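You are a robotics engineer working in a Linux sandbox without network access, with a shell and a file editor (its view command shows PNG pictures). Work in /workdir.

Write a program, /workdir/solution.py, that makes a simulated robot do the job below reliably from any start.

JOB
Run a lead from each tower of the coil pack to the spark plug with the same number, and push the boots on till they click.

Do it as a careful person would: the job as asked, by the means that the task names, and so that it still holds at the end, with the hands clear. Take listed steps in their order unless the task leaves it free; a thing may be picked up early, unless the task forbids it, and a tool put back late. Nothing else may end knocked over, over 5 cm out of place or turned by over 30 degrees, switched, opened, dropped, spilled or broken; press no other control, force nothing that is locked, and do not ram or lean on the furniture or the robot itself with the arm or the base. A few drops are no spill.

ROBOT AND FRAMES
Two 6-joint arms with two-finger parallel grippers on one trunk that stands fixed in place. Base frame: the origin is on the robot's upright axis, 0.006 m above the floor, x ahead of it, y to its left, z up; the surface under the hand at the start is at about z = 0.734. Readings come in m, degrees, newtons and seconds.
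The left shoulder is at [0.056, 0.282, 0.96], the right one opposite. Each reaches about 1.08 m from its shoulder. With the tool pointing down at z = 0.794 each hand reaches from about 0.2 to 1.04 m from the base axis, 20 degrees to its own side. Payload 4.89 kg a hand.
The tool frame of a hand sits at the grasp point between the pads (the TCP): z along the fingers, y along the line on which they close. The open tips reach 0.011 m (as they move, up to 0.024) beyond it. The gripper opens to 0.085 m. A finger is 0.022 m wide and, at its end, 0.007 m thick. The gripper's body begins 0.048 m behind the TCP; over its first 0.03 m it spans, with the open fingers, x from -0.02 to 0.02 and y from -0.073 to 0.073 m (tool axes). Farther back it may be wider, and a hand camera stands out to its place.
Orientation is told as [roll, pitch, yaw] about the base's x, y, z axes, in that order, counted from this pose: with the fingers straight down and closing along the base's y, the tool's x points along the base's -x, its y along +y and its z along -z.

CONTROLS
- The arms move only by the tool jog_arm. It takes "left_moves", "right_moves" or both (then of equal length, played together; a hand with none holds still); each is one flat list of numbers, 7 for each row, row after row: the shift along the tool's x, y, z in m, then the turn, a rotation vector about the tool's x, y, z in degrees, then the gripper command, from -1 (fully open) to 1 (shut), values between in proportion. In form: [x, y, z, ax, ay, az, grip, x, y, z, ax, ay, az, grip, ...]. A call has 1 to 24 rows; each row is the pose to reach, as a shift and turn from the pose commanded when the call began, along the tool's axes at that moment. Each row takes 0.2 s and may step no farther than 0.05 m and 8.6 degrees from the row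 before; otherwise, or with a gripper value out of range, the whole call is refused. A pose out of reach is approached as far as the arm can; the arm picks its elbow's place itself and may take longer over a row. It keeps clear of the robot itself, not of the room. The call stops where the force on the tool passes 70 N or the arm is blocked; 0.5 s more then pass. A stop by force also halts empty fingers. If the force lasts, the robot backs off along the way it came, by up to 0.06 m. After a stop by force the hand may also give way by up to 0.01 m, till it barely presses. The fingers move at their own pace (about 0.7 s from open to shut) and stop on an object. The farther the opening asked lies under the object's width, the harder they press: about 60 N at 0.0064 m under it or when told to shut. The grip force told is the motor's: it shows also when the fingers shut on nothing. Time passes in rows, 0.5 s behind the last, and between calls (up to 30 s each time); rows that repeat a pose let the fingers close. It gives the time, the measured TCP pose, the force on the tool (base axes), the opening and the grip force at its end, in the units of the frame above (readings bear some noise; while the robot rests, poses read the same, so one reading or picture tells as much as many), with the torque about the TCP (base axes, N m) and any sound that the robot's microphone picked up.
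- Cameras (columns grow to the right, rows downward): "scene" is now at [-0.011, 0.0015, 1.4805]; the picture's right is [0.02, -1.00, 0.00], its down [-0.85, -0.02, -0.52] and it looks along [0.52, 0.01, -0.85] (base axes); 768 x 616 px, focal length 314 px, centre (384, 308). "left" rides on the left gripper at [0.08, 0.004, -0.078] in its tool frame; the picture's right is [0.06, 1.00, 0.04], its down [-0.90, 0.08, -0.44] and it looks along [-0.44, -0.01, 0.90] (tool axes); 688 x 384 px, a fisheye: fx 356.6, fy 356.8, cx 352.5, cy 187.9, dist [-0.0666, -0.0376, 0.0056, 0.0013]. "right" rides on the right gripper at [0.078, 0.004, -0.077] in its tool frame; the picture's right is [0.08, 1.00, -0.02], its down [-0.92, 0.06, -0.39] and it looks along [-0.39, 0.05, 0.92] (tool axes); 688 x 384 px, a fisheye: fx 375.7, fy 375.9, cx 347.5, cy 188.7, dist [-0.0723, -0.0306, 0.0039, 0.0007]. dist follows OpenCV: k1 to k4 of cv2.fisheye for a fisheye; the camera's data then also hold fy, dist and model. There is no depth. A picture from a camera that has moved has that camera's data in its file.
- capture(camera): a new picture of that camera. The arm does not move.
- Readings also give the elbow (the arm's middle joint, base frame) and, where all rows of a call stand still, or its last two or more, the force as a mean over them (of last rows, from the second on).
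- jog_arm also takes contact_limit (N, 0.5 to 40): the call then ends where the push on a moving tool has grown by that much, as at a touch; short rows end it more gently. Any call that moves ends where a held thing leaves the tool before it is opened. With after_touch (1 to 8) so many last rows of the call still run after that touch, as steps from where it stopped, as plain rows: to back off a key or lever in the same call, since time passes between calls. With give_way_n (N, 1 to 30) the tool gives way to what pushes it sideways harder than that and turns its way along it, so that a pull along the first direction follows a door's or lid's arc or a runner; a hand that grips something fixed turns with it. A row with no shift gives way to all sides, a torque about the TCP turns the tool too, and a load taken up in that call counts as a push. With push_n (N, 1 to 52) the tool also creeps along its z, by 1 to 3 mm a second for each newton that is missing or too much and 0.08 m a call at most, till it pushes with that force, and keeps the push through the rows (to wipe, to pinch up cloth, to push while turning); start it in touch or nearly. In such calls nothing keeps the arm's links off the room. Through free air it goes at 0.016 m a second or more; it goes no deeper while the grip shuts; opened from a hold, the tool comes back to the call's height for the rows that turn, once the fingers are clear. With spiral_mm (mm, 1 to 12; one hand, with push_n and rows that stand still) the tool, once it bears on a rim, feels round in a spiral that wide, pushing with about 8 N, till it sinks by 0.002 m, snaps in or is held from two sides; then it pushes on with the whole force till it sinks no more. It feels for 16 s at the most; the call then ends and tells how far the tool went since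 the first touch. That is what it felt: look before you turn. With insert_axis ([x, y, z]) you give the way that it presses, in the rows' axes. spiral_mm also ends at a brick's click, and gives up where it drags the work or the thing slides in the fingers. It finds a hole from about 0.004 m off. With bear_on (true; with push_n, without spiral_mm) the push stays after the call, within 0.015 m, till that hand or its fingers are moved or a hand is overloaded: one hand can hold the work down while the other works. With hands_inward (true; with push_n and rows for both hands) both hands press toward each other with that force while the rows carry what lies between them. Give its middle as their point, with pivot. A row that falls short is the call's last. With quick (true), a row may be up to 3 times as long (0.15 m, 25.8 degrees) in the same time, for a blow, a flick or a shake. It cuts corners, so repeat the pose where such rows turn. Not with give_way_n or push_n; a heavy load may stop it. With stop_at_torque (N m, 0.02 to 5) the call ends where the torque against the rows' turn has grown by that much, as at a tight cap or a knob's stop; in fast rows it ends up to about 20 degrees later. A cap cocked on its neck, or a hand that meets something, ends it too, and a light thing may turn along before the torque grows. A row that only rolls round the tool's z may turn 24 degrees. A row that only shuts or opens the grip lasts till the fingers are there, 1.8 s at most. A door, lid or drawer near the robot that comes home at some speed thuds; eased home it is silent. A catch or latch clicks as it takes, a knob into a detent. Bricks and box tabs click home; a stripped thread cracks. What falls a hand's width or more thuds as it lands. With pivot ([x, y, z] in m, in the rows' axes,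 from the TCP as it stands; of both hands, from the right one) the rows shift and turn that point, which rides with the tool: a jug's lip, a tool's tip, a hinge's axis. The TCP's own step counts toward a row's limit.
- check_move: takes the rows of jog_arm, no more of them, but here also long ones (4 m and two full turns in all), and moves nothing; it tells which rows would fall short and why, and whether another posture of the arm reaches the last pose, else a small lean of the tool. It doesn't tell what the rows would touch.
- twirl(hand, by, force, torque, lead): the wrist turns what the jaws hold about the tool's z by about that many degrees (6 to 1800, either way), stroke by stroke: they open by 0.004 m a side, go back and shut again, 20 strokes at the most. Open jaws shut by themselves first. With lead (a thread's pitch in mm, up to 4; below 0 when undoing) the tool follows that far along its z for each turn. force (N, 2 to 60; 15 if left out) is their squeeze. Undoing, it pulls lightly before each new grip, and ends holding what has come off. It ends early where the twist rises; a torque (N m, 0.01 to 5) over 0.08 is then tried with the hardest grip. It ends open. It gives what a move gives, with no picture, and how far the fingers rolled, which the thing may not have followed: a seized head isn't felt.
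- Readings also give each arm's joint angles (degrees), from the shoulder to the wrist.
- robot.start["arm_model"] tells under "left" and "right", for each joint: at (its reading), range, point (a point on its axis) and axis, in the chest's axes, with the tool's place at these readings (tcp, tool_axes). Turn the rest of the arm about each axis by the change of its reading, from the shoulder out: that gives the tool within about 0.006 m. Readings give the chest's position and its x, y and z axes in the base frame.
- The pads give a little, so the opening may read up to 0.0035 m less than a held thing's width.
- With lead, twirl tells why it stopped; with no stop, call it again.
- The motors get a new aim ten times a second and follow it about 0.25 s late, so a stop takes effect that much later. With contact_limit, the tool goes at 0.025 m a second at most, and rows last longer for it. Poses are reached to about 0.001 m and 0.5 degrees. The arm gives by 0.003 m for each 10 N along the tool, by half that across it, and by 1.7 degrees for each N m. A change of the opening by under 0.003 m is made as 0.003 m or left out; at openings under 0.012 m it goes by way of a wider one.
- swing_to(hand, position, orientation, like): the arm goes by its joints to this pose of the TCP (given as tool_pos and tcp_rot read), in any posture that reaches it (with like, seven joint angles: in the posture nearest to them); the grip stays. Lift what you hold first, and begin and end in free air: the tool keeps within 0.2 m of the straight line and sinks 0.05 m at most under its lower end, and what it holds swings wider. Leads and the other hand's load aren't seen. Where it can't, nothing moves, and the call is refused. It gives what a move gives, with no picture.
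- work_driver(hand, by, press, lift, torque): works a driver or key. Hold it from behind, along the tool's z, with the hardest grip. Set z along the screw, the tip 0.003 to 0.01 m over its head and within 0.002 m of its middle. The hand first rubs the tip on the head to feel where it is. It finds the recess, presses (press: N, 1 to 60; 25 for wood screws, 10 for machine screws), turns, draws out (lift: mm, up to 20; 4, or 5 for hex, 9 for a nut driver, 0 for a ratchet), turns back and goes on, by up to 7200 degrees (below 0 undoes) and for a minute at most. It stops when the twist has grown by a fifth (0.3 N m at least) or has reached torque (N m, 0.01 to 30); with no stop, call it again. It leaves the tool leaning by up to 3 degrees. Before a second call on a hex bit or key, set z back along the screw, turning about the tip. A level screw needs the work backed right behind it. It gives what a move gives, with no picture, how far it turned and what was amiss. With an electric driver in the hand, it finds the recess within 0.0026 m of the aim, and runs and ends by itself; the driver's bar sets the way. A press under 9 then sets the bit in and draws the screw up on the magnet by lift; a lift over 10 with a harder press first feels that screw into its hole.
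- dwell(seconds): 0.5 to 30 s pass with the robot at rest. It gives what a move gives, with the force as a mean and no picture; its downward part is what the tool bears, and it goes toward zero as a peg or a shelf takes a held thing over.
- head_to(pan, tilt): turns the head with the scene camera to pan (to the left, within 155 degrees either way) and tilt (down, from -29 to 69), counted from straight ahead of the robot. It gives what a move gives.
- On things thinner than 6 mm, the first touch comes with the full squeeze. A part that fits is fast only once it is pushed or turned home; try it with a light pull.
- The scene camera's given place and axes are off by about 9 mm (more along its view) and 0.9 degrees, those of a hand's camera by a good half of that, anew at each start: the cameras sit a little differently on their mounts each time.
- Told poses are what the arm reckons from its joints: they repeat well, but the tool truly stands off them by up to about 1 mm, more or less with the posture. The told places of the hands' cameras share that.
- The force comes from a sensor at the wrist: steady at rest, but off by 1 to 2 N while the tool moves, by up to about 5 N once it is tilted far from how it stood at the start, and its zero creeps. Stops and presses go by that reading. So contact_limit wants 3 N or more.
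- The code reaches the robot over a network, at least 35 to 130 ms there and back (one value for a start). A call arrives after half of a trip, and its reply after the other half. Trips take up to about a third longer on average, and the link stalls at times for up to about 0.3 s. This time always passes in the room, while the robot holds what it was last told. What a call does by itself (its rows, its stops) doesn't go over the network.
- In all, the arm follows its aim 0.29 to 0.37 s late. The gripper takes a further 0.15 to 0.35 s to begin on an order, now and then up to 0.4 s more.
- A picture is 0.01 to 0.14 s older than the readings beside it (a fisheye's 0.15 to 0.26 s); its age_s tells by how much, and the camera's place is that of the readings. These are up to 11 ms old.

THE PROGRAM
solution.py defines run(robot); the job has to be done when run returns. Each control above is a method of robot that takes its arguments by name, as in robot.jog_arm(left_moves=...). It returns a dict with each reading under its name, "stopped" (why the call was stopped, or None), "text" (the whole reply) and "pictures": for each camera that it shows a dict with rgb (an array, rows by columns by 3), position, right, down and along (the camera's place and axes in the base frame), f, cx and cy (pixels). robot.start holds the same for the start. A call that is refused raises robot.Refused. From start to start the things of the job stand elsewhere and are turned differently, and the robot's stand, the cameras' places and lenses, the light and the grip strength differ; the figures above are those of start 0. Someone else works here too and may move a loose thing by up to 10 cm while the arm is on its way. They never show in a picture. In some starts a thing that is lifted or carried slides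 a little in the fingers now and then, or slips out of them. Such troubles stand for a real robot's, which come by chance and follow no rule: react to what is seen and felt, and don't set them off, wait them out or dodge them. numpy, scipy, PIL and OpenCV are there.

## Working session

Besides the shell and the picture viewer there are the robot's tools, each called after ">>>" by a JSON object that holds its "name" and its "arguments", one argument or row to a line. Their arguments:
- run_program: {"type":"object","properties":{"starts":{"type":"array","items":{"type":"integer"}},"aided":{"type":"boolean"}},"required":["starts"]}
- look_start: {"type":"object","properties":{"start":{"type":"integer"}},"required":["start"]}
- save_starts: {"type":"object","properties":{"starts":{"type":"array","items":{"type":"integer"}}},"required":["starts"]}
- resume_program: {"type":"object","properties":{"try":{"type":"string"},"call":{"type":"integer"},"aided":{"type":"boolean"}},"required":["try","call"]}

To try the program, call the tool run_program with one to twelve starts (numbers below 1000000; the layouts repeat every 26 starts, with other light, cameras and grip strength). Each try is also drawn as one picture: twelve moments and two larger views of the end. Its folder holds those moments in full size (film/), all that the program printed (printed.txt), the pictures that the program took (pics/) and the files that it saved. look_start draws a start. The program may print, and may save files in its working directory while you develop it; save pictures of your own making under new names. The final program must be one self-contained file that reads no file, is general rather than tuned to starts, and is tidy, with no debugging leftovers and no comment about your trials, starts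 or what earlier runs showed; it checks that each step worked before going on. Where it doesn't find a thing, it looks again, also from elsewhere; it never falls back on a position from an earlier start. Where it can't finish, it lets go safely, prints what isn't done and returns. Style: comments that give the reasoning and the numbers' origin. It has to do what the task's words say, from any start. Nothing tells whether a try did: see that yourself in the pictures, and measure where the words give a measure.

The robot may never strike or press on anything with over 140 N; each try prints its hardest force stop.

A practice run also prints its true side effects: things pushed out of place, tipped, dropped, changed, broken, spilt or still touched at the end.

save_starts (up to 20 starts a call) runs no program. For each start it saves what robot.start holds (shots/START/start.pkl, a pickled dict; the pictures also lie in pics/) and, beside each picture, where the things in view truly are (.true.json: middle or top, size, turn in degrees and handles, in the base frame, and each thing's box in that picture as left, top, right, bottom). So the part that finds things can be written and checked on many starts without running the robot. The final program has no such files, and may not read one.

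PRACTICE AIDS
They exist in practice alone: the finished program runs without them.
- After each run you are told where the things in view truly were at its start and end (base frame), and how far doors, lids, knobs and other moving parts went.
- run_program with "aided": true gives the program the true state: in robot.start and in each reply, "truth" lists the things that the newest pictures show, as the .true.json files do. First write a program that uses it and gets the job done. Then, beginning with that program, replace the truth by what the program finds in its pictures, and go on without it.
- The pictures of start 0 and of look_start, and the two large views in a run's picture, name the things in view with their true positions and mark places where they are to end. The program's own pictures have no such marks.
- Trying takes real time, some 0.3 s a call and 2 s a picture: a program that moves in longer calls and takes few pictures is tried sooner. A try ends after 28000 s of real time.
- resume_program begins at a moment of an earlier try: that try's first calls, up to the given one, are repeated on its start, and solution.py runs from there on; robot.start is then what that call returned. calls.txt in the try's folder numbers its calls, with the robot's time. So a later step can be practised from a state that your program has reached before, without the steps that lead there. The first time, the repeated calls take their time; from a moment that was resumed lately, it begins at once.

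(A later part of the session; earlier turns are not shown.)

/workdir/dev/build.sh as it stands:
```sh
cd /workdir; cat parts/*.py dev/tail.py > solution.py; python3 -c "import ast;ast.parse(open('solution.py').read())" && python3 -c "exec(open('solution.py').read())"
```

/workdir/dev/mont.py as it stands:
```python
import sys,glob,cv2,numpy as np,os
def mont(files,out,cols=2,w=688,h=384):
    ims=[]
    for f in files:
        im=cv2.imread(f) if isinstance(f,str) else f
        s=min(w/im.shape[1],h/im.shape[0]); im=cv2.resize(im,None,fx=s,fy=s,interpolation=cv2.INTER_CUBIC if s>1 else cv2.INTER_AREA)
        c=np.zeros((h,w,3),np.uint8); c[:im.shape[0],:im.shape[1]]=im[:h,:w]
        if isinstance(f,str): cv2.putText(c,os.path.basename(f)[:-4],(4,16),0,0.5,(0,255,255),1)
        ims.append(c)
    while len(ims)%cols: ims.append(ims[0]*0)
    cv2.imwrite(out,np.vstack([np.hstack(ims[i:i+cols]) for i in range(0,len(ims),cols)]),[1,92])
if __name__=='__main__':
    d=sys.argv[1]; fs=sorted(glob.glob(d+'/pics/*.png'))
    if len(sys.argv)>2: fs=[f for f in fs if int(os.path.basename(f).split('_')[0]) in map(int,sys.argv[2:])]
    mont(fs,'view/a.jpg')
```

```bash
cd /workdir && sh dev/build.sh; d=$(ls -td runs/* | head -1); echo $d; cut -c1-200 $d/printed.txt; python3 - $d <<'E'
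import sys,glob; sys.path.insert(0,'dev')
from mont import mont
mont(sorted(glob.glob(sys.argv[1]+'/my*.png'))[:6],'view/a.jpg',3,560,450)
E
```

```text
runs/029_start55
1 571.3 [-0.222  0.195  0.026] [[-0.222, 0.194, 0.009], [-0.208, -0.338, 0.009]]
2 590.9 [-0.192  0.085  0.479] [[-0.192, 0.084, 0.462], [-0.212, -0.162, 0.028]]
3 593.4 [-0.191  0.073  0.516] [[-0.19, 0.072, 0.499], [-0.193, -0.074, 0.037]]
4 596.3 [-0.227 -0.065  0.517] [[-0.227, -0.067, 0.499], [-0.265, -0.169, 0.034]]
5 602.0 [-0.157  0.121  0.314] [[-0.158, 0.12, 0.297], [-0.307, -0.226, 0.027]]
6 607.6 [-0.091  0.309  0.113] [[-0.092, 0.308, 0.096], [-0.415, 0.101, -0.185]]
7 610.1 [-0.071  0.365  0.054] [[-0.071, 0.363, 0.037], [-0.429, 0.107, -0.149]]
8 611.2 [-0.071  0.365  0.054] [[-0.072, 0.364, 0.037], [-0.429, 0.107, -0.148]]
9 612.3 [-0.071  0.365  0.05 ] [[-0.071, 0.363, 0.033], [-0.43, 0.108, -0.148]]
10 615.4 [-0.071  0.364  0.029] [[-0.071, 0.363, 0.012], [-0.435, 0.107, -0.144]]
                                                                                                                                                                                                        
```

View /workdir/view/a.jpg

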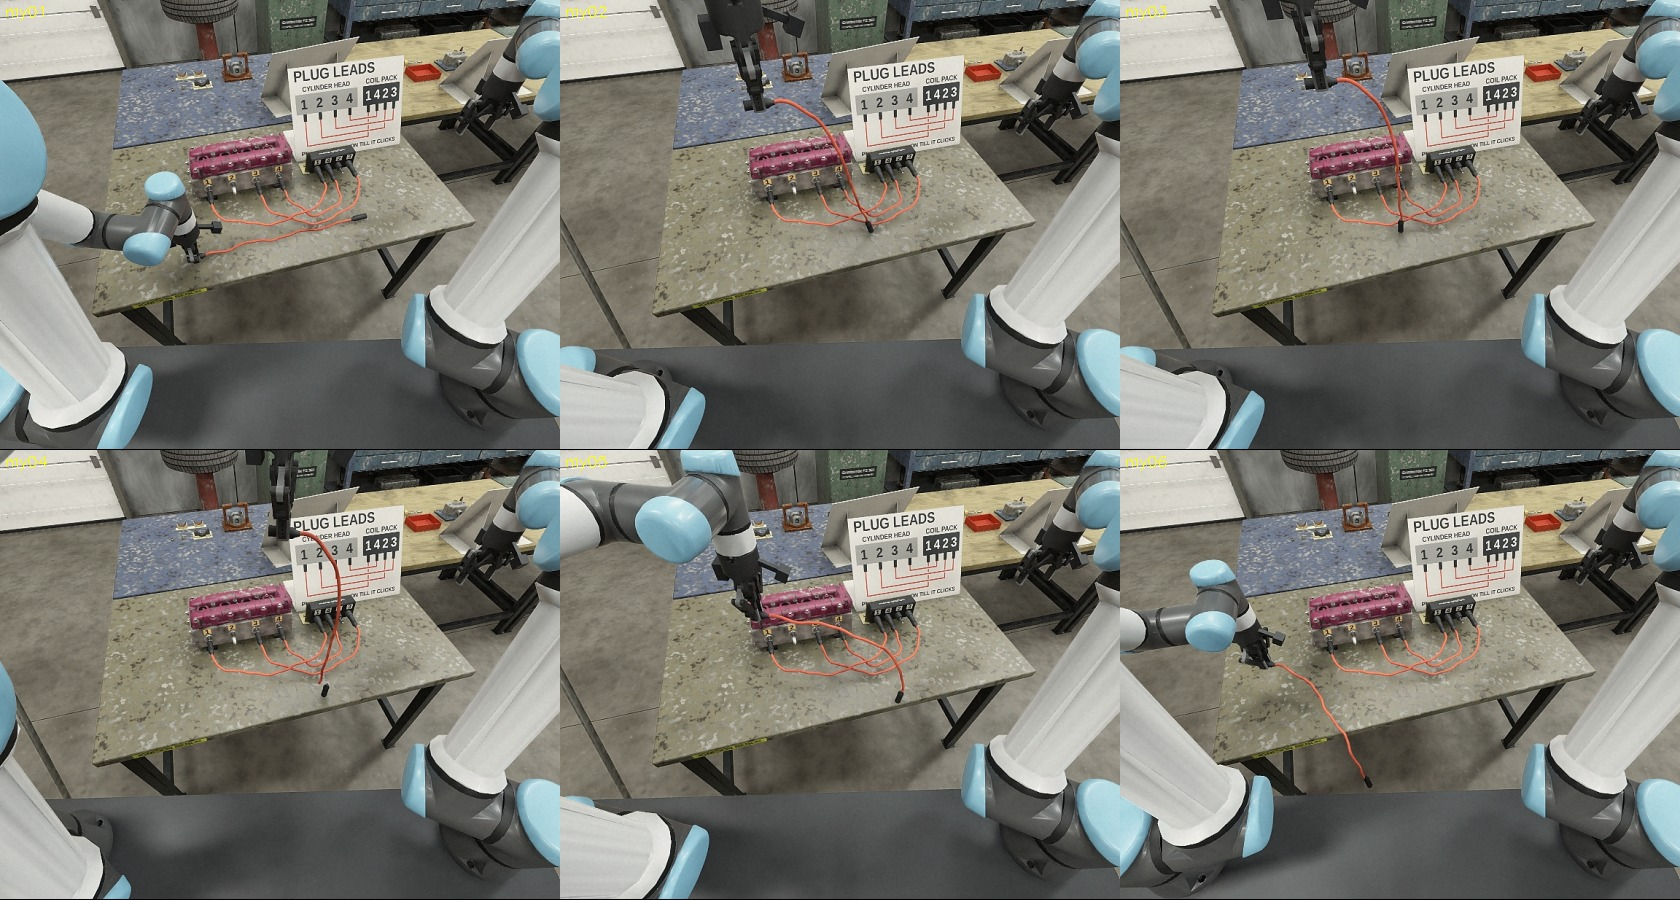

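```bash
cd /workdir && wc -l parts/*.py && cat parts/10_head.py parts/20_rig.py
```

```text
  190 parts/10_head.py
  185 parts/20_rig.py
  142 parts/30_engine.py
   81 parts/35_labels.py
  248 parts/40_boots.py
  151 parts/45_leads.py
  334 parts/50_plan.py
  527 parts/60_work.py
 1858 total
"""Fit the four plug leads between the coil pack and the spark plugs.

Outline
  1. The head camera finds the engine roughly. That fixes the "bench frame", in which all else is
     reckoned: origin on the bench under the middle of the cylinder head's front face, x into that
     face (the way a boot is pushed), y to the left, z up. Lengths are in m, angles in degrees.
  2. Both hand cameras are calibrated on the bench's stains. They then measure and read the number
     labels, which give the places of the plugs and towers (both called "posts" below).
  3. Round by round the hand cameras survey the leads. A boot that the fingers can't get at is
     first moved to a free place. Then each hand takes one boot of a lead, a light pull proves that
     they belong together, and both boots are pushed on till they click and tried with a light pull.
"""
import collections
import copy
import functools
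import itertools

import cv2
import numpy as np
from scipy import ndimage, sparse
from scipy.optimize import least_squares, linear_sum_assignment
from scipy.sparse.csgraph import dijkstra
from scipy.spatial import cKDTree
from scipy.spatial.transform import Rotation

HANDS = ("left", "right")           # the left hand serves the plugs, the right hand the towers
SIDE = {"left": 1, "right": -1}
OTHER = {"left": "right", "right": "left"}
POST_NAME = {"left": "plug", "right": "tower"}
X, Y, Z = np.eye(3)

# Sizes of the parts, measured in calibrated close-up pictures. Places are always found anew.
ROW_MIDDLE = {"left": 0.0, "right": -0.32}      # y of the middle of each row of posts
MIDDLE = -0.16                                  # and of the two rows together
ROW_PITCH = {"left": 0.08, "right": 0.04}
LABEL_SIZE = {"left": (0.024, 0.024), "right": (0.023, 0.021)}
LABEL_OVER_POST = {"left": 0.031, "right": 0.0275}
POST_HEIGHT = 0.060
POST_TIP = 0.049                    # a post's tip stands this far out of the labelled face
POST_SEAT = 0.0205                  # and the mouth of a seated boot this far
SEAT_DEPTH = POST_TIP - POST_SEAT
CABLE_LENGTHS = (0.329, 0.487)      # one lead is short, three are long
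CABLE_RADIUS = 0.0035
BOOT_RADIUS = 0.009
BOOT_HALF = 0.025                   # half a boot's length

# The gripper, from the robot's description.
FULL_OPEN = 0.085
RELEASE_OPEN = 2 * BOOT_HALF + 0.006    # no boot can wedge itself askew in this opening
FINGER_HALF_WIDTH = 0.011
FINGER_THICKNESS = 0.007
TOOL_DOWN = np.diag([-1.0, 1.0, -1.0])


class GiveUp(Exception):
    """The job can't be carried on."""


# ---------------------------------------------------------------------------------------------
# Geometry and cameras
# ---------------------------------------------------------------------------------------------

def norm(v):
    return np.linalg.norm(v, axis=-1)


def unit(v):
    return np.asarray(v, float) / (norm(v)[..., None] + 1e-12)


def turn(roll=0.0, pitch=0.0, yaw=0.0):
    return Rotation.from_euler("xyz", [roll, pitch, yaw], degrees=True).as_matrix()


def tool_axes(roll=0.0, pitch=0.0, yaw=0.0):
    """The tool's axes as columns. At yaw 0 its -x points ahead and its camera is behind it."""
    return turn(roll, pitch, yaw) @ TOOL_DOWN


def drawn_back(position, axes, lift):
    """A tool pose drawn back along the fingers till it is `lift` higher."""
    return position + lift * axes[:, 2] / axes[2, 2], axes


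def raised(poses, by):
    return {hand: (position + by * Z, axes) for hand, (position, axes) in poses.items()}


def heading(v):
    return np.degrees(np.arctan2(v[1], v[0]))


def wrap(angle):
    return (angle + 180.0) % 360.0 - 180.0


def level_grid(xs, ys, z):
    gx, gy = np.meshgrid(xs, ys, indexing="ij")
    return np.stack([gx, gy, np.full_like(gx, z)], -1)


def peak(score):
    """Height and place (row, column, between pixels) of a map's maximum; 0 if that is on its rim."""
    r, c = np.unravel_index(score.argmax(), score.shape)
    if not (0 < r < score.shape[0] - 1 and 0 < c < score.shape[1] - 1):
        return 0.0, np.array([r, c], float)
    shift = [0.5 * (a - b) / min(a - 2 * m + b, -1e-9)
             for a, m, b in (score[r - 1:r + 2, c], score[r, c - 1:c + 2])]
    return score[r, c], np.array([r, c]) + shift


class Camera:
    """A picture with its lens and its pose (axes: right, down, along, as columns)."""

    def __init__(self, name, data):
        self.name = name
        self.rgb = np.asarray(data["rgb"])
        self.pos = np.array(data["position"], float)
        u, _, vt = np.linalg.svd(np.array([data["right"], data["down"], data["along"]], float).T)
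        self.axes = u @ vt
        self.focal = np.array([data["f"], data.get("fy", data["f"])])
        self.centre = np.array([data["cx"], data["cy"]])
        self.dist = np.array(data["dist"], float) if data.get("model") == "fisheye" else None

    def remounted(self, error):
        """The same picture from a camera shifted and turned (radians) along its own axes."""
        other = copy.copy(self)
        other.pos = self.pos + self.axes @ error[:3]
        other.axes = self.axes @ Rotation.from_rotvec(error[3:]).as_matrix()
        return other

    def in_frame(self, origin, axes):
        other = copy.copy(self)
        other.pos = (self.pos - origin) @ axes
        other.axes = axes.T @ self.axes
        return other

    def _stretch(self, angle):
        k, a2 = self.dist, angle * angle
        return 1 + a2 * (k[0] + a2 * (k[1] + a2 * (k[2] + a2 * k[3])))

    def project(self, points):
        q = (np.asarray(points, float) - self.pos) @ self.axes
        if self.dist is None:
            return q[..., :2] / np.maximum(q[..., 2:], 1e-3) * self.focal + self.centre
        radius = norm(q[..., :2]) + 1e-12
        angle = np.arctan2(radius, q[..., 2])
        # Past the picture's rim (1.15 rad) the lens polynomial would fold back, so it is held.
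        scale = angle * self._stretch(np.minimum(angle, 1.15)) / radius
        return q[..., :2] * scale[..., None] * self.focal + self.centre

    def sample(self, image, points):
        """The values of an image of this camera's size where the given points appear."""
        return read_pixels(image, self.project(points))


def read_pixels(image, pixels):
    """Interpolated values at an array of pixels (column, row); zero outside the image."""
    flat = pixels.reshape(-1, pixels.shape[-2], 2).astype(np.float32)
    values = cv2.remap(image, flat, None, cv2.INTER_LINEAR)
    return values.reshape(pixels.shape[:-1] + image.shape[2:])


def finger_reach(opening):
    """How far the tips stand beyond the TCP: they swing on 57 mm links from 0.011 to 0.024."""
    return np.sqrt(0.057 ** 2 - (opening / 2 - 0.006) ** 2) - 0.033


def gripper_boxes(opening):
    """The gripper as boxes (low corner, high corner) in tool axes: pads, links and body."""
    tip, gap = finger_reach(opening), opening / 2
    knuckle = 0.063 + 0.12 * opening
    middle = (gap + 0.033 + knuckle) / 2
    half = [(FINGER_HALF_WIDTH, gap, gap + FINGER_THICKNESS, tip - 0.038, tip),
            (0.008, gap, gap + 0.014, tip - 0.038, tip - 0.012),
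            (0.020, min(gap, 0.03), gap + 0.033, tip - 0.055, tip - 0.038),
            (0.020, 0.005, middle, tip - 0.070, tip - 0.055),
            (0.020, 0.0, knuckle, -0.090, tip - 0.070)]
    boxes = [((-0.053, -0.040, -0.200), (0.040, 0.040, -0.078))]
    for x, y0, y1, z0, z1 in half:
        boxes += [((-x, y0, z0), (x, y1, z1)), ((-x, -y1, z0), (x, -y0, z1))]
    return np.array(boxes)


def box_points(low, high, step):
    """Points spread through a box, its corners included."""
    ticks = [np.linspace(a, b, int(np.ceil((b - a) / step)) + 1) for a, b in zip(low, high)]
    return np.stack(np.meshgrid(*ticks), -1).reshape(-1, 3)


# ---------------------------------------------------------------------------------------------
# The robot, seen from the bench frame
# ---------------------------------------------------------------------------------------------

class Rig:
    MAX_ROWS = 24

    def __init__(self, robot):
        self.robot = robot
        self.reply = robot.start
        self.origin, self.axes = np.zeros(3), np.eye(3)     # the bench frame in the base frame
        self.opening = {hand: FULL_OPEN for hand in HANDS}  # as commanded
        self.aim = {}                                       # where each TCP is told to be
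        self.clicks = 0                                     # how many have been heard so far
        self.mount_error = {name: np.zeros(6) for name in HANDS + ("scene",)}
        self.told_mount = {
            hand: Camera(hand, robot.start["pictures"][hand]).in_frame(*self.pose(hand))
            for hand in HANDS}

    def shift_frame(self, origin, yaw):
        """Move the working frame to a place and heading given in the present one."""
        self.origin = self.origin + self.axes @ origin
        self.axes = self.axes @ turn(yaw=yaw)

    def pose(self, hand):
        position = (np.array(self.reply[hand + "_tool_pos"]) - self.origin) @ self.axes
        return position, self.axes.T @ tool_axes(*self.reply[hand + "_tcp_rot"])

    def force(self, hand):
        return np.array(self.reply[hand + "_ft_force"]) @ self.axes

    def load(self, hand):
        """The force on the tool and its torque about the TCP, as two rows."""
        return np.array([self.force(hand), self.reply[hand + "_moment"] @ self.axes])

    def width(self, hand):
        return self.reply[hand + "_grip_width"]

    def mount(self, hand):
        """The hand's camera in tool axes."""
        return self.told_mount[hand].remounted(self.mount_error[hand])

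    def raw_picture(self, name):
        return Camera(name, self.robot.capture(camera=name)["pictures"][name])

    def corrected(self, raw):
        return raw.remounted(self.mount_error[raw.name]).in_frame(self.origin, self.axes)

    def picture(self, name):
        return self.corrected(self.raw_picture(name))

    def rest(self, seconds=0.5):
        self.reply = self.robot.dwell(seconds=seconds)

    def _as_moves(self, rows):
        return {hand + "_moves": [float(value) for row in hand_rows
                                  for value in (*row, 1 - 2 * self.opening[hand] / FULL_OPEN)]
                for hand, hand_rows in rows.items()}

    def jog(self, rows, **options):
        """Play rows of (shift, turn) for each hand named; True if nothing stopped them."""
        self.reply = self.robot.jog_arm(**self._as_moves(rows), **options)
        self.clicks += any(line.startswith("heard") and ("snap" in line or "click" in line)
                           for line in self.reply["text"].splitlines())
        return not self.reply["stopped"]

    def _way_to(self, hand, goal):
        position, axes = self.pose(hand)
        twist = Rotation.from_matrix(axes.T @ goal[1]).as_rotvec(degrees=True)
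        return np.r_[(goal[0] - position) @ axes, twist]

    def _part_way(self, hand, goal, share):
        position, axes = self.pose(hand)
        way = share * self._way_to(hand, goal)
        return position + axes @ way[:3], axes @ Rotation.from_rotvec(way[3:], True).as_matrix()

    def move(self, goals, step=0.04, settle=0, **options):
        """Move the hands together in straight lines to {hand: (position, axes)}.

        `step` is the longest row; turns are slowed in proportion, down to 3 degrees a row.
        `settle` rows at rest follow. True if the hands got there and nothing stopped them.
        """
        self.aim = {hand: aim for hand, aim in self.aim.items() if hand not in goals}
        step_turn = np.clip(step * 300, 3.0, 8.0)
        left_over = np.inf
        while True:
            ways = {hand: self._way_to(hand, goal) for hand, goal in goals.items()}
            if left_over <= self.MAX_ROWS:
                return all(norm(way[:3]) < 0.008 and norm(way[3:]) < 4 for way in ways.values())
            count = max(1, *(int(np.ceil(max(norm(way[:3]) / step, norm(way[3:]) / step_turn)))
                             for way in ways.values()))
            if count >= left_over:
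                return False        # no nearer than before the last call: out of reach
            shares = np.minimum(np.arange(1, count + settle + 1) / count, 1)[:self.MAX_ROWS]
            if not self.jog({hand: np.outer(shares, way) for hand, way in ways.items()}, **options):
                return False
            left_over = count

    def travel(self, goals, **options):
        """Like move, but round the zone under each shoulder that the hand can't enter."""
        for _ in range(3):
            margin, share = min((self.reach_margin(hand, *self._part_way(hand, goal, share)), share)
                                for hand, goal in goals.items() for share in (0.25, 0.5, 0.75))
            if margin > 0:
                break
            if not self.move({hand: self.within_reach(hand, *self._part_way(hand, goal, share), 0.02)
                              for hand, goal in goals.items()}, **options):
                return False
        return self.move(goals, **options)

    def nudge(self, hand, shift, twist=(0, 0, 0), rows=1):
        """Shift the hand's aim. Against something fixed, that changes the force, not the place."""
        aim = self.aim.get(hand, self.pose(hand)[0]) + shift
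        way = np.array([shift, twist]) @ self.pose(hand)[1]
        went = self.jog({hand: np.outer(np.arange(1, rows + 1) / rows, way)})
        self.aim[hand] = aim if went else self.pose(hand)[0]     # after a stop the arm gives way
        return went

    def relax(self, hand):
        """After nudges, bring the aim back to where the hand is, which takes the force off."""
        self.nudge(hand, self.pose(hand)[0] - self.aim[hand], rows=3)

    def set_opening(self, openings):
        self.opening.update(openings)
        self.jog({hand: np.zeros((2, 6)) for hand in openings})

    def shoulder(self, hand):
        """Where the arm's first two joint axes meet."""
        start = self.robot.start
        in_base = np.add(start["chest position"], start["arm_model"][hand]["point"][0])
        return (in_base - self.origin) @ self.axes

    def reach_margin(self, hand, position, axes):
        """How far tool places (one or many, same axes) lie inside the arm's working range.

        Link lengths are those of the arm model; the inner limits were probed with check_move.
        """
        wrist = position - 0.242 * axes[:, 2] - self.shoulder(hand)
        radius = np.maximum(norm(wrist[..., :2]), 0.135)
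        azimuth = np.arctan2(wrist[..., 1], wrist[..., 0]) + SIDE[hand] * np.arcsin(0.134 / radius)
        lean = np.arctan2(np.cos(azimuth) * axes[0, 2] + np.sin(azimuth) * axes[1, 2], -axes[2, 2])
        out = np.sqrt(radius ** 2 - 0.134 ** 2) - 0.1 * np.cos(lean)
        span = np.hypot(out, wrist[..., 2] - 0.1 * np.sin(lean))
        # Low down, the knuckles, the body and the camera have to stay ahead of the base plate.
        bulges = np.array([(0, 0.066, -0.06), (0, -0.066, -0.06), (-0.053, 0, -0.08),
                           (0.105, 0, -0.07)]) @ axes.T
        ahead = self.origin[0] + position @ self.axes[0] + (bulges @ self.axes[0]).min()
        off_base_plate = np.maximum(ahead - 0.152, position[..., 2] - 0.11)
        # The last joint turns 175 degrees either way; a degree to spare counts as 2 mm.
        roll = 0.002 * (172 - np.abs(heading(-axes[:, 0]) - np.degrees(azimuth)))
        return np.min([0.812 - span, span - 0.16, out - 0.09, off_base_plate, roll], axis=0)

    def within_reach(self, hand, position, axes, margin=0.01):
        """The pose itself if it is in reach, else the nearest toward or away from the shoulder."""
        outward = unit((position - self.shoulder(hand)) * (1, 1, 0))
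        choices = position + np.outer(sorted(np.arange(-30, 31) / 100, key=abs), outward)
        return choices[np.argmax(self.reach_margin(hand, choices, axes) > margin)], axes

    def viewing_pose(self, hand, eye, tilt, yaw):
        """The tool pose that puts the camera at or near `eye`, looking `tilt` up from plumb."""
        mount = self.mount(hand)
        own_tilt = np.degrees(np.arctan2(-mount.axes[0, 2], mount.axes[2, 2]))
        axes = tool_axes(pitch=own_tilt - tilt, yaw=yaw)
        return self.within_reach(hand, np.asarray(eye) - axes @ mount.pos, axes)

    def look(self, views):
        """Raw pictures from {hand: (eye, tilt, yaw)}."""
        # Pictures are up to 0.26 s old, so two rows at rest come before them.
        goals = {hand: self.viewing_pose(hand, *view) for hand, view in views.items()}
        if not self.travel(goals, settle=2):
            self.rest()
        return [self.raw_picture(hand) for hand in views]

    def clear_view(self, hand, opening):
        """1 where the hand's camera sees past its own fingers and inside its picture circle."""
        mount = self.mount(hand)
        rows, columns = np.indices(mount.rgb.shape[:2])
        radius = norm((np.stack([columns, rows], -1) - mount.centre) / mount.focal)
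        mask = (radius < 0.88).astype(np.uint8)
        for low, high in gripper_boxes(opening)[1:]:
            pixels = mount.project(box_points(low - 0.002, high + 0.002, 0.01))
            cv2.fillConvexPoly(mask, cv2.convexHull(pixels.astype(np.int32)), 0)
        return mask.astype(np.float32)
```

```bash
cd /workdir && cat parts/50_plan.py
```

```text
# ---------------------------------------------------------------------------------------------
# Planning: where to take hold, and what to move where
# ---------------------------------------------------------------------------------------------

class Grip:
    """A hand's pose for taking a boot or, with boot=None, the cable at `point`.

    The thing runs along `yaw`, and so does the tool's -x. From there the tool is turned by `tilt`:
    it leans sideways, leans away from its camera, and stands askew.
    """

    def __init__(self, hand, point, yaw, tilt=(0, 0, 0), boot=None):
        self.hand, self.point, self.yaw, self.tilt, self.boot = hand, point, yaw, tilt, boot
        self.axes = tool_axes(*np.add(tilt, (0, 0, yaw)))
        self.opening = (0.025 if boot else 0.016) \
            + 2 * FINGER_HALF_WIDTH * abs(np.tan(np.radians(tilt[2])))
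        # The tips go 6.5 mm past the thing's middle, or as far as the bench lets them.
        corner = np.abs(self.axes[2, :2]) @ (FINGER_HALF_WIDTH, self.opening / 2 + FINGER_THICKNESS)
        past = min(0.0065, (point[2] - max(corner, 0.0005)) / -self.axes[2, 2])
        self.position = point + self.axes[:, 2] * (past - finger_reach(self.opening))

    def pose(self, lift=0.0):
        return drawn_back(self.position, self.axes, lift)

    def pose_at(self, place, swing):
        """The pose that holds the thing over another place, turned, with a boot 3 mm in the air."""
        point = np.r_[place[:2], BOOT_RADIUS + 0.003]
        return point + turn(yaw=swing) @ (self.position - self.point), turn(yaw=swing) @ self.axes


# Where to lay a lead: how poor the place is, the hands' poses there, and the way to its left end.
Place = collections.namedtuple("Place", "drawback poses direction")
# What to do with a lead ("fit", "carry", "hoist" or "drag"), by which grips, and to which Place.
Step = collections.namedtuple("Step", "action lead grips place")


def side_by_side(grips):
    """Whether there is room for both hands at once, with their cameras, from fingers to wrists."""
    return all((grips["left"].pose(lift)[0] - grips["right"].pose(lift)[0])[1] > 0.25
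               for lift in (0.0, 0.25))


@functools.cache
def hand_points(opening, lens):
    """Points all through the gripper and its camera's housing, in tool axes."""
    housing = np.add(lens, [(-0.02, -0.02, -0.03), (0.025, 0.02, 0.01)])
    return np.vstack([box_points(*box, 0.012) for box in (*gripper_boxes(opening), housing)])


class Zone:
    """The patch of bench between some points and the engine, rounded out to a convex shape."""
    OUTWARD = np.transpose([turn(yaw=yaw)[:, 0] for yaw in range(90, 271, 10)])

    def __init__(self, points):
        self.bounds = (np.vstack(points) @ self.OUTWARD).max(0)

    def clearance(self, points):
        """How far points lie outside; below 0 inside."""
        return (points @ self.OUTWARD - self.bounds).max(-1)


class Scene:
    """What one survey showed."""
    LOOP_HEIGHT = 0.025     # cable above this height hangs in the air

    def __init__(self, rig, posts, edges, cable, fitted, loose, misses):
        """`fitted` is {number: lead}; `cable` holds points on all the cable that was seen."""
        self.rig, self.posts, self.edges, self.loose = rig, posts, edges, loose
        self.fitted = list(fitted.values())
        self.misses = np.reshape(misses, (-1, 3))
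        traced = np.vstack([lead.line for lead in self.fitted + loose] + [X])
        self.stray = cable[cKDTree(traced[:, :2]).query(cable[:, :2])[0] > 0.009]
        # The posts and the fitted leads overhang part of the bench. Each further lead will bow
        # out like half an ellipse, 0.12 m beyond its boots.
        tips = [post - POST_TIP * X for post in posts.values()]
        self.overhead = tips + [lead.line for lead in self.fitted]
        angles = np.linspace(0, np.pi, 40)[:, None]
        self.bows = {}
        for number in set(DIGITS) - set(fitted):
            plug, tower = (posts[hand, number] for hand in HANDS)
            self.bows[number] = (plug + tower) / 2 + (plug - tower) / 2 * np.cos(angles) \
                - (POST_SEAT + 2 * BOOT_HALF + 0.12 * np.sin(angles)) * X
        self.under_posts, self.covered = Zone(tips), Zone(self.overhead)
        self.needed = Zone(self.overhead + list(self.bows.values()))

    def number_for(self, lead):
        """The short lead spans only the nearest pair of posts, so no other may take that pair."""
        numbers = sorted(DIGITS, key=lambda n: norm(self.posts["left", n] - self.posts["right", n]))
        numbers = numbers[:1] if lead.true_length == CABLE_LENGTHS[0] else numbers[1:]
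        return next((number for number in numbers if number in self.bows), None)

    # ----- how the leads lie -----

    def obstacles(self, lead):
        """All cable but this lead's, as points on its middle line; a boot counts as three strands."""
        strands = level_grid(np.linspace(-0.018, 0.023, 10), (-0.0055, 0, 0.0055), 0.0055)
        others = [other for other in self.fitted + self.loose if other is not lead]
        return np.vstack([self.stray, X] + [other.course for other in others]
                         + [boot.place(strands.reshape(-1, 3))
                            for other in others for boot in other.boots.values() if boot])

    def riders(self, lead):
        """The loose leads that would be lifted along with this one."""
        return {other for other in self.loose if other is not lead and lead.lies_under(other)}

    def trapped(self, lead):
        return any(lead.lies_under(other) for other in self.fitted)

    def on_the_edge(self, lead):
        return lead.line[:, 0].min() < self.edges[0] + 0.005

    def in_the_way(self, lead, zone):
        """Whether this lead would be shut in if fitted leads were to overhang the zone."""
        free = all(self.grip_on(lead, hand) for hand in HANDS)
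        return zone.clearance(lead.ends if free else lead.line).min() < 0.03

    def way_out(self, lead, zone, hand):
        """How far the hand, from where it is, can draw the lead toward the robot and out of a zone."""
        position, axes = self.rig.pose(hand)
        spot = lead.line[norm((lead.line - position) * (0.1, 1, 0)).argmin()]
        way = 0.0
        while zone.clearance(lead.line + (position[0] - spot[0] - way) * X).min() < 0.025 \
                and self.rig.reach_margin(hand, position - (way + 0.01) * X, axes) > 0.004:
            way += 0.01
        return way

    # ----- taking hold -----

    def misses_near(self, point):
        return np.sum(norm(self.misses - point) < 0.02)

    def reachable(self, hand, position, axes, opening):
        """Whether the arm gets there with gripper and camera 4 mm clear of the engine."""
        way_in = np.array([drawn_back(position, axes, lift)[0] for lift in (0, 0.03, 0.06, 0.1)])
        if self.rig.reach_margin(hand, way_in, axes).min() < 0.004:
            return False
        low, high = engine_boxes().swapaxes(0, 1)
        own_points = hand_points(opening, tuple(self.rig.told_mount[hand].pos)) @ axes.T
        for points in way_in[:, None] + own_points:
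            points = points[points[:, 0] > -POST_TIP - 0.004, None]
            if np.all((points > low - 0.004) & (points < high + 0.004), axis=-1).any():
                return False
        return True

    def crowded(self, grip, obstacles):
        """Whether a finger would land on other cable, or a hanging cable be lifted along."""
        along, across, _ = np.abs((obstacles - grip.point) @ turn(yaw=grip.yaw)).T
        under = (along < FINGER_HALF_WIDTH + CABLE_RADIUS + 0.001) \
            & (across < grip.opening / 2 + FINGER_THICKNESS + CABLE_RADIUS) \
            & (obstacles[:, 2] > grip.point[2] - 0.012)
        over = (along < 0.03) & (across < 0.035) \
            & (obstacles[:, 2] > max(self.LOOP_HEIGHT, grip.point[2]))
        return np.sum(under | over) > 1

    def grip_on(self, lead, hand):
        """The grip by which the hand can fit its end of the lead, other leads apart; or None."""
        boot = lead.boots[hand]
        if boot is None or abs(boot.axis[2]) > 0.25 or self.misses_near(boot.centre) >= 2 \
                or abs(heading(boot.axis) - 90 * SIDE[hand]) > 100 \
                or self.covered.clearance(boot.centre) < 0 and self.trapped(lead):
            return None
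        grip = Grip(hand, boot.centre, heading(boot.axis), boot=boot)
        return grip if self.reachable(hand, *grip.pose(), grip.opening) else None

    def fitting_grips(self, lead):
        """{hand: grip} on both boots, if the lead can be fitted as it lies; else None."""
        grips, obstacles = {hand: self.grip_on(lead, hand) for hand in HANDS}, self.obstacles(lead)
        free = all(grip and not self.crowded(grip, obstacles) for grip in grips.values())
        return grips if free and side_by_side(grips) else None

    def handle_for(self, lead, hand):
        """(strain, grip): the hand's best hold on a lead, as near its own end as can be."""
        course = lead.course[::SIDE[hand]]
        spots = [(0.04 + 0.005 * k, course[k], heading(course[k - 3] - course[k + 3]), None)
                 for k in range(4, len(course) - 4)]
        spots += [(0.0 if end == hand else lead.length, boot.centre, heading(boot.axis), boot)
                  for end, boot in lead.boots.items() if boot]
        obstacles, trapped, options = self.obstacles(lead), self.trapped(lead), []
        for distance, point, yaw, boot in spots:
            strain = distance + 0.35 * self.misses_near(point) \
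                + 0.15 * (point[2] > self.LOOP_HEIGHT) + 0.15 * (not lead.boots[hand]) \
                + 0.5 * self.crowded(Grip(hand, point, yaw, boot=boot), obstacles) \
                + 0.5 * (trapped and self.covered.clearance(point) < 0.02)
            # Reaching over 0.45 m across, the arms would begin to meet.
            strain += max(0.0, SIDE[hand] * (self.rig.shoulder(hand) - point)[1] - 0.45)
            # At a greater lean one finger meets the bench before the other pad has a hold.
            leans = np.multiply((0, 1, -1, 2, -2), 9 if boot else 4.5)
            options += [(strain + 0.003 * np.abs(tilt).sum() + 0.01 * (way * SIDE[hand] < 0),
                         point, way, tilt, boot)
                        for way in (yaw, wrap(yaw + 180))
                        for tilt in itertools.product(leans, (0, 10, 20, 30), (0, 15, -15))]
        for strain, *hold in sorted(options, key=lambda option: option[0]):
            grip = Grip(hand, *hold)
            if self.reachable(hand, *grip.pose(), grip.opening):
                return strain, grip
        return np.inf, None

    # ----- finding room -----

    def drawback(self, lead, lines, zone, spared):
        """By how much (m) each of many places of a lead's line falls short of being a good one.

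        Its boots have to be free to take and outside the zone, and it must not lie on the leads
        that are to be `spared`.
        """
        front, right = self.edges
        places = np.concatenate([lines[:, [5, -6]], lines[:, ::4]], axis=1)     # the boots first
        x, y, _ = places.T
        others = [other for other in self.loose if other is not lead]
        cables, boots, spared = (
            cKDTree(np.vstack(points + [X])[:, :2]).query(places[..., :2], distance_upper_bound=0.04)[0]
            for points in ([self.obstacles(lead)], [other.ends for other in others],
                           [other.line for other in others if other in spared]))
        wishes = [2 * (0.025 - cables.min(1)), 5 * np.maximum(0.025 - cables, 0).mean(1),
                  6 * (0.025 - spared.min(1))]
        needs = [1.5 * (front + 0.05 - x.min(0)), 1.5 * (right + 0.05 - y.min(0)),
                 y.max(0) - 0.38, x.max(0) + 0.06, 0.04 - boots.min(1)]
        for k, hand in enumerate(HANDS):
            reach = self.rig.reach_margin(hand, places[:, k] * (1, 1, 0) + 0.026 * Z,
                                          tool_axes(yaw=90 * SIDE[hand]))
            # Lying across, the gripper's body needs 0.07 m of room in front of the posts.
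            by_posts = np.min([x[k] + 0.122, 0.22 - y[k], y[k] + 0.45], axis=0)
            needs += [by_posts, 0.03 - reach, 0.05 - zone.clearance(places[:, k]),
                      0.04 - cables[:, k]]
        if zone is not self.covered:
            # A lead that has to wait had better be out of the way of all that are still to come.
            clearance = self.needed.clearance(places)
            wishes += [0.4 * (0.05 - clearance[:, :2].min(1)), -0.3 * np.minimum(clearance, 0).mean(1)]
        # Each need has some 15 mm to spare; a shortfall beyond that weighs ever more.
        needs = np.maximum(needs, 0)
        return np.maximum(wishes, 0).sum(0) + (needs + needs ** 2 / 0.015).sum(0)

    def room_for(self, lead, grips, zone, spared=()):
        """The best Place in which to lay a lead out straight with these grips, or None."""
        spots = {hand: norm(lead.line - grip.point).argmin() for hand, grip in grips.items()}
        middles = box_points((self.edges[0] + 0.04, -0.55, 0.0), (-0.08, 0.25, 0.0), 0.0101)
        middles = middles[norm(middles - lead.line.mean(0)) > 0.025]
        spacing, inward = 0.0048, 30    # a lone hand goes by the course of the next 0.15 m of cable
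        if len(grips) == 2:
            # Two hands leave 30 mm of slack, so that the cable is never pulled taut.
            steps, span = spots["right"] - spots["left"], grips["left"].point - grips["right"].point
            spacing, inward = max(0.005 * steps - 0.03, norm(span)) / steps, 5
        yaws = {hand: heading(SIDE[hand] * (lead.line[k] - lead.line[k::SIDE[hand]][:inward][-1]))
                for hand, k in spots.items()}
        along = spacing * (len(lead.line) // 2 - np.arange(len(lead.line)))
        options = []
        for swing in range(-32, 33, 4):
            turns = {hand: wrap(90 + swing - yaw) for hand, yaw in yaws.items()}
            # The wrist can't turn on through its limit, which lies half a turn from straight ahead.
            if any(abs(grip.yaw + turns[hand]) > 180 for hand, grip in grips.items()):
                continue
            line = np.outer(along, turn(yaw=swing) @ Y)
            lines = middles[:, None] + line
            costs = 0.03 * norm(middles - lead.line.mean(0)) + self.drawback(lead, lines, zone, spared)
            if len(grips) == 1:
                # A lone hand begins over the far end, which must not lie far across. A kink can
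                # make that end land 0.08 m off its place, so it is kept well inside the edge.
                hand, = grips
                far = lines[:, ::SIDE[hand]][:, -1]
                across = SIDE[hand] * (self.rig.shoulder(hand) - far)[:, 1]
                costs += 2 * np.maximum([across - 0.55, self.edges[0] + 0.1 - far[:, 0]], 0).sum(0)
            poses = {hand: grips[hand].pose_at(line[k], turns[hand]) for hand, k in spots.items()}
            options += [(cost, middle, poses, swing) for cost, middle in zip(costs, middles)]
        for cost, middle, poses, swing in sorted(options, key=lambda option: option[0])[:1500]:
            poses = {hand: (position + middle, axes) for hand, (position, axes) in poses.items()}
            if all(self.reachable(hand, *pose, RELEASE_OPEN) for hand, pose in poses.items()):
                return Place(cost, poses, turn(yaw=swing) @ Y)
        return None

    # ----- choosing the next step -----

    def moves_of(self, lead, zone, spared):
        """(cost, Step) for each way of bringing a lead to a better place."""
        grips = self.fitting_grips(lead)
        present = self.drawback(lead, lead.line[None], zone, spared)[0] if grips else np.inf
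        handles = [(0.0, grips[hand]) if grips else self.handle_for(lead, hand) for hand in HANDS]
        grips = {grip.hand: grip for _, grip in handles if grip}
        holds = []
        if len(grips) == 2 and all(lead.boots.values()) and side_by_side(grips):
            # Two hands place a lead best, but what lies on it comes along. From one, it slides off.
            holds.append((0.2 * sum(strain for strain, _ in handles) + 0.2 * len(self.riders(lead)),
                          "carry", grips))
        for strain, grip in handles:
            if grip is None:
                continue
            by_its_end = norm(grip.point - lead.whole().ends[HANDS.index(grip.hand)]) < 0.1
            # Dragged this far out, a lead's lagging ends have just come clear of the engine.
            way = min(-0.17, np.vstack(self.overhead)[:, 0].min() - 0.04) - grip.point[0]
            if by_its_end and (way > -0.03 or self.under_posts.clearance(lead.line).min() > 0.01):
                holds.append((0.06 + 0.2 * strain, "hoist", {grip.hand: grip}))
            elif abs(way) > 0.03 and not self.on_the_edge(lead):
                # Taken near its middle, both of its ends follow.
                place = Place(0.2 - 0.3 * norm(lead.ends - grip.point).min(),
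                              {grip.hand: grip.pose_at(grip.point + way * X, 0)}, Y)
                yield place.drawback + 0.2 * strain, Step("drag", lead, {grip.hand: grip}, place)
        for strain, action, hold in holds:
            place = self.room_for(lead.whole(), hold, zone, spared)
            if place and place.drawback < present - 0.03:
                yield place.drawback + strain, Step(action, lead, hold, place)

    def next_step(self, impatient):
        """The Step that brings the next lead nearest to being fitted; None if there is none.

        A fitted lead hangs low over the bench and would shut in the boots under it. So the leads
        in its way are first laid elsewhere, the upper ones before those under them. So is any that
        might slide off the bench, and last the lead itself, if its boots can't be taken as it lies.
        """
        plans = []
        for goal in self.loose:
            number = self.number_for(goal)
            zone = Zone(self.overhead + [self.bows[number]]) if number else self.needed
            grips = number and self.fitting_grips(goal)
            first = self.riders(goal) | {lead for lead in self.loose if lead is not goal and (
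                self.on_the_edge(lead) or self.in_the_way(lead, zone))}
            for _ in self.loose:
                first = first.union(*map(self.riders, first))
            # Of two that take as many moves, the one nearer the engine goes first.
            plans.append((len(first) + (not grips) - goal.line[:, 0].mean(), goal, grips, first, zone))
        plans.sort(key=lambda plan: plan[0])
        log("plans", [(self.loose.index(p[1]), p[1].age, bool(p[2]), [self.loose.index(l) for l in p[3]], [self.loose.index(l) for l in self.riders(p[1])]) for p in plans])
        fits = [Step("fit", goal, grips, None) for _, goal, grips, _, _ in plans if grips]
        for _, goal, grips, first, zone in [] if impatient and fits else plans:
            if grips and not first:
                return Step("fit", goal, grips, None)
            moves = [(cost + len(self.riders(lead)) - 0.5 * self.on_the_edge(lead), step)
                     for lead in self.loose if lead in (first or {goal})
                     for cost, step in self.moves_of(lead, self.covered if lead is goal else zone,
                                                     first | {goal})]
            log("moves", [(round(m[0], 3), self.loose.index(m[1].lead), m[1].action) for m in moves])
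            if moves:
                return min(moves, key=lambda move: move[0])[1]
        return fits[0] if fits else None
```

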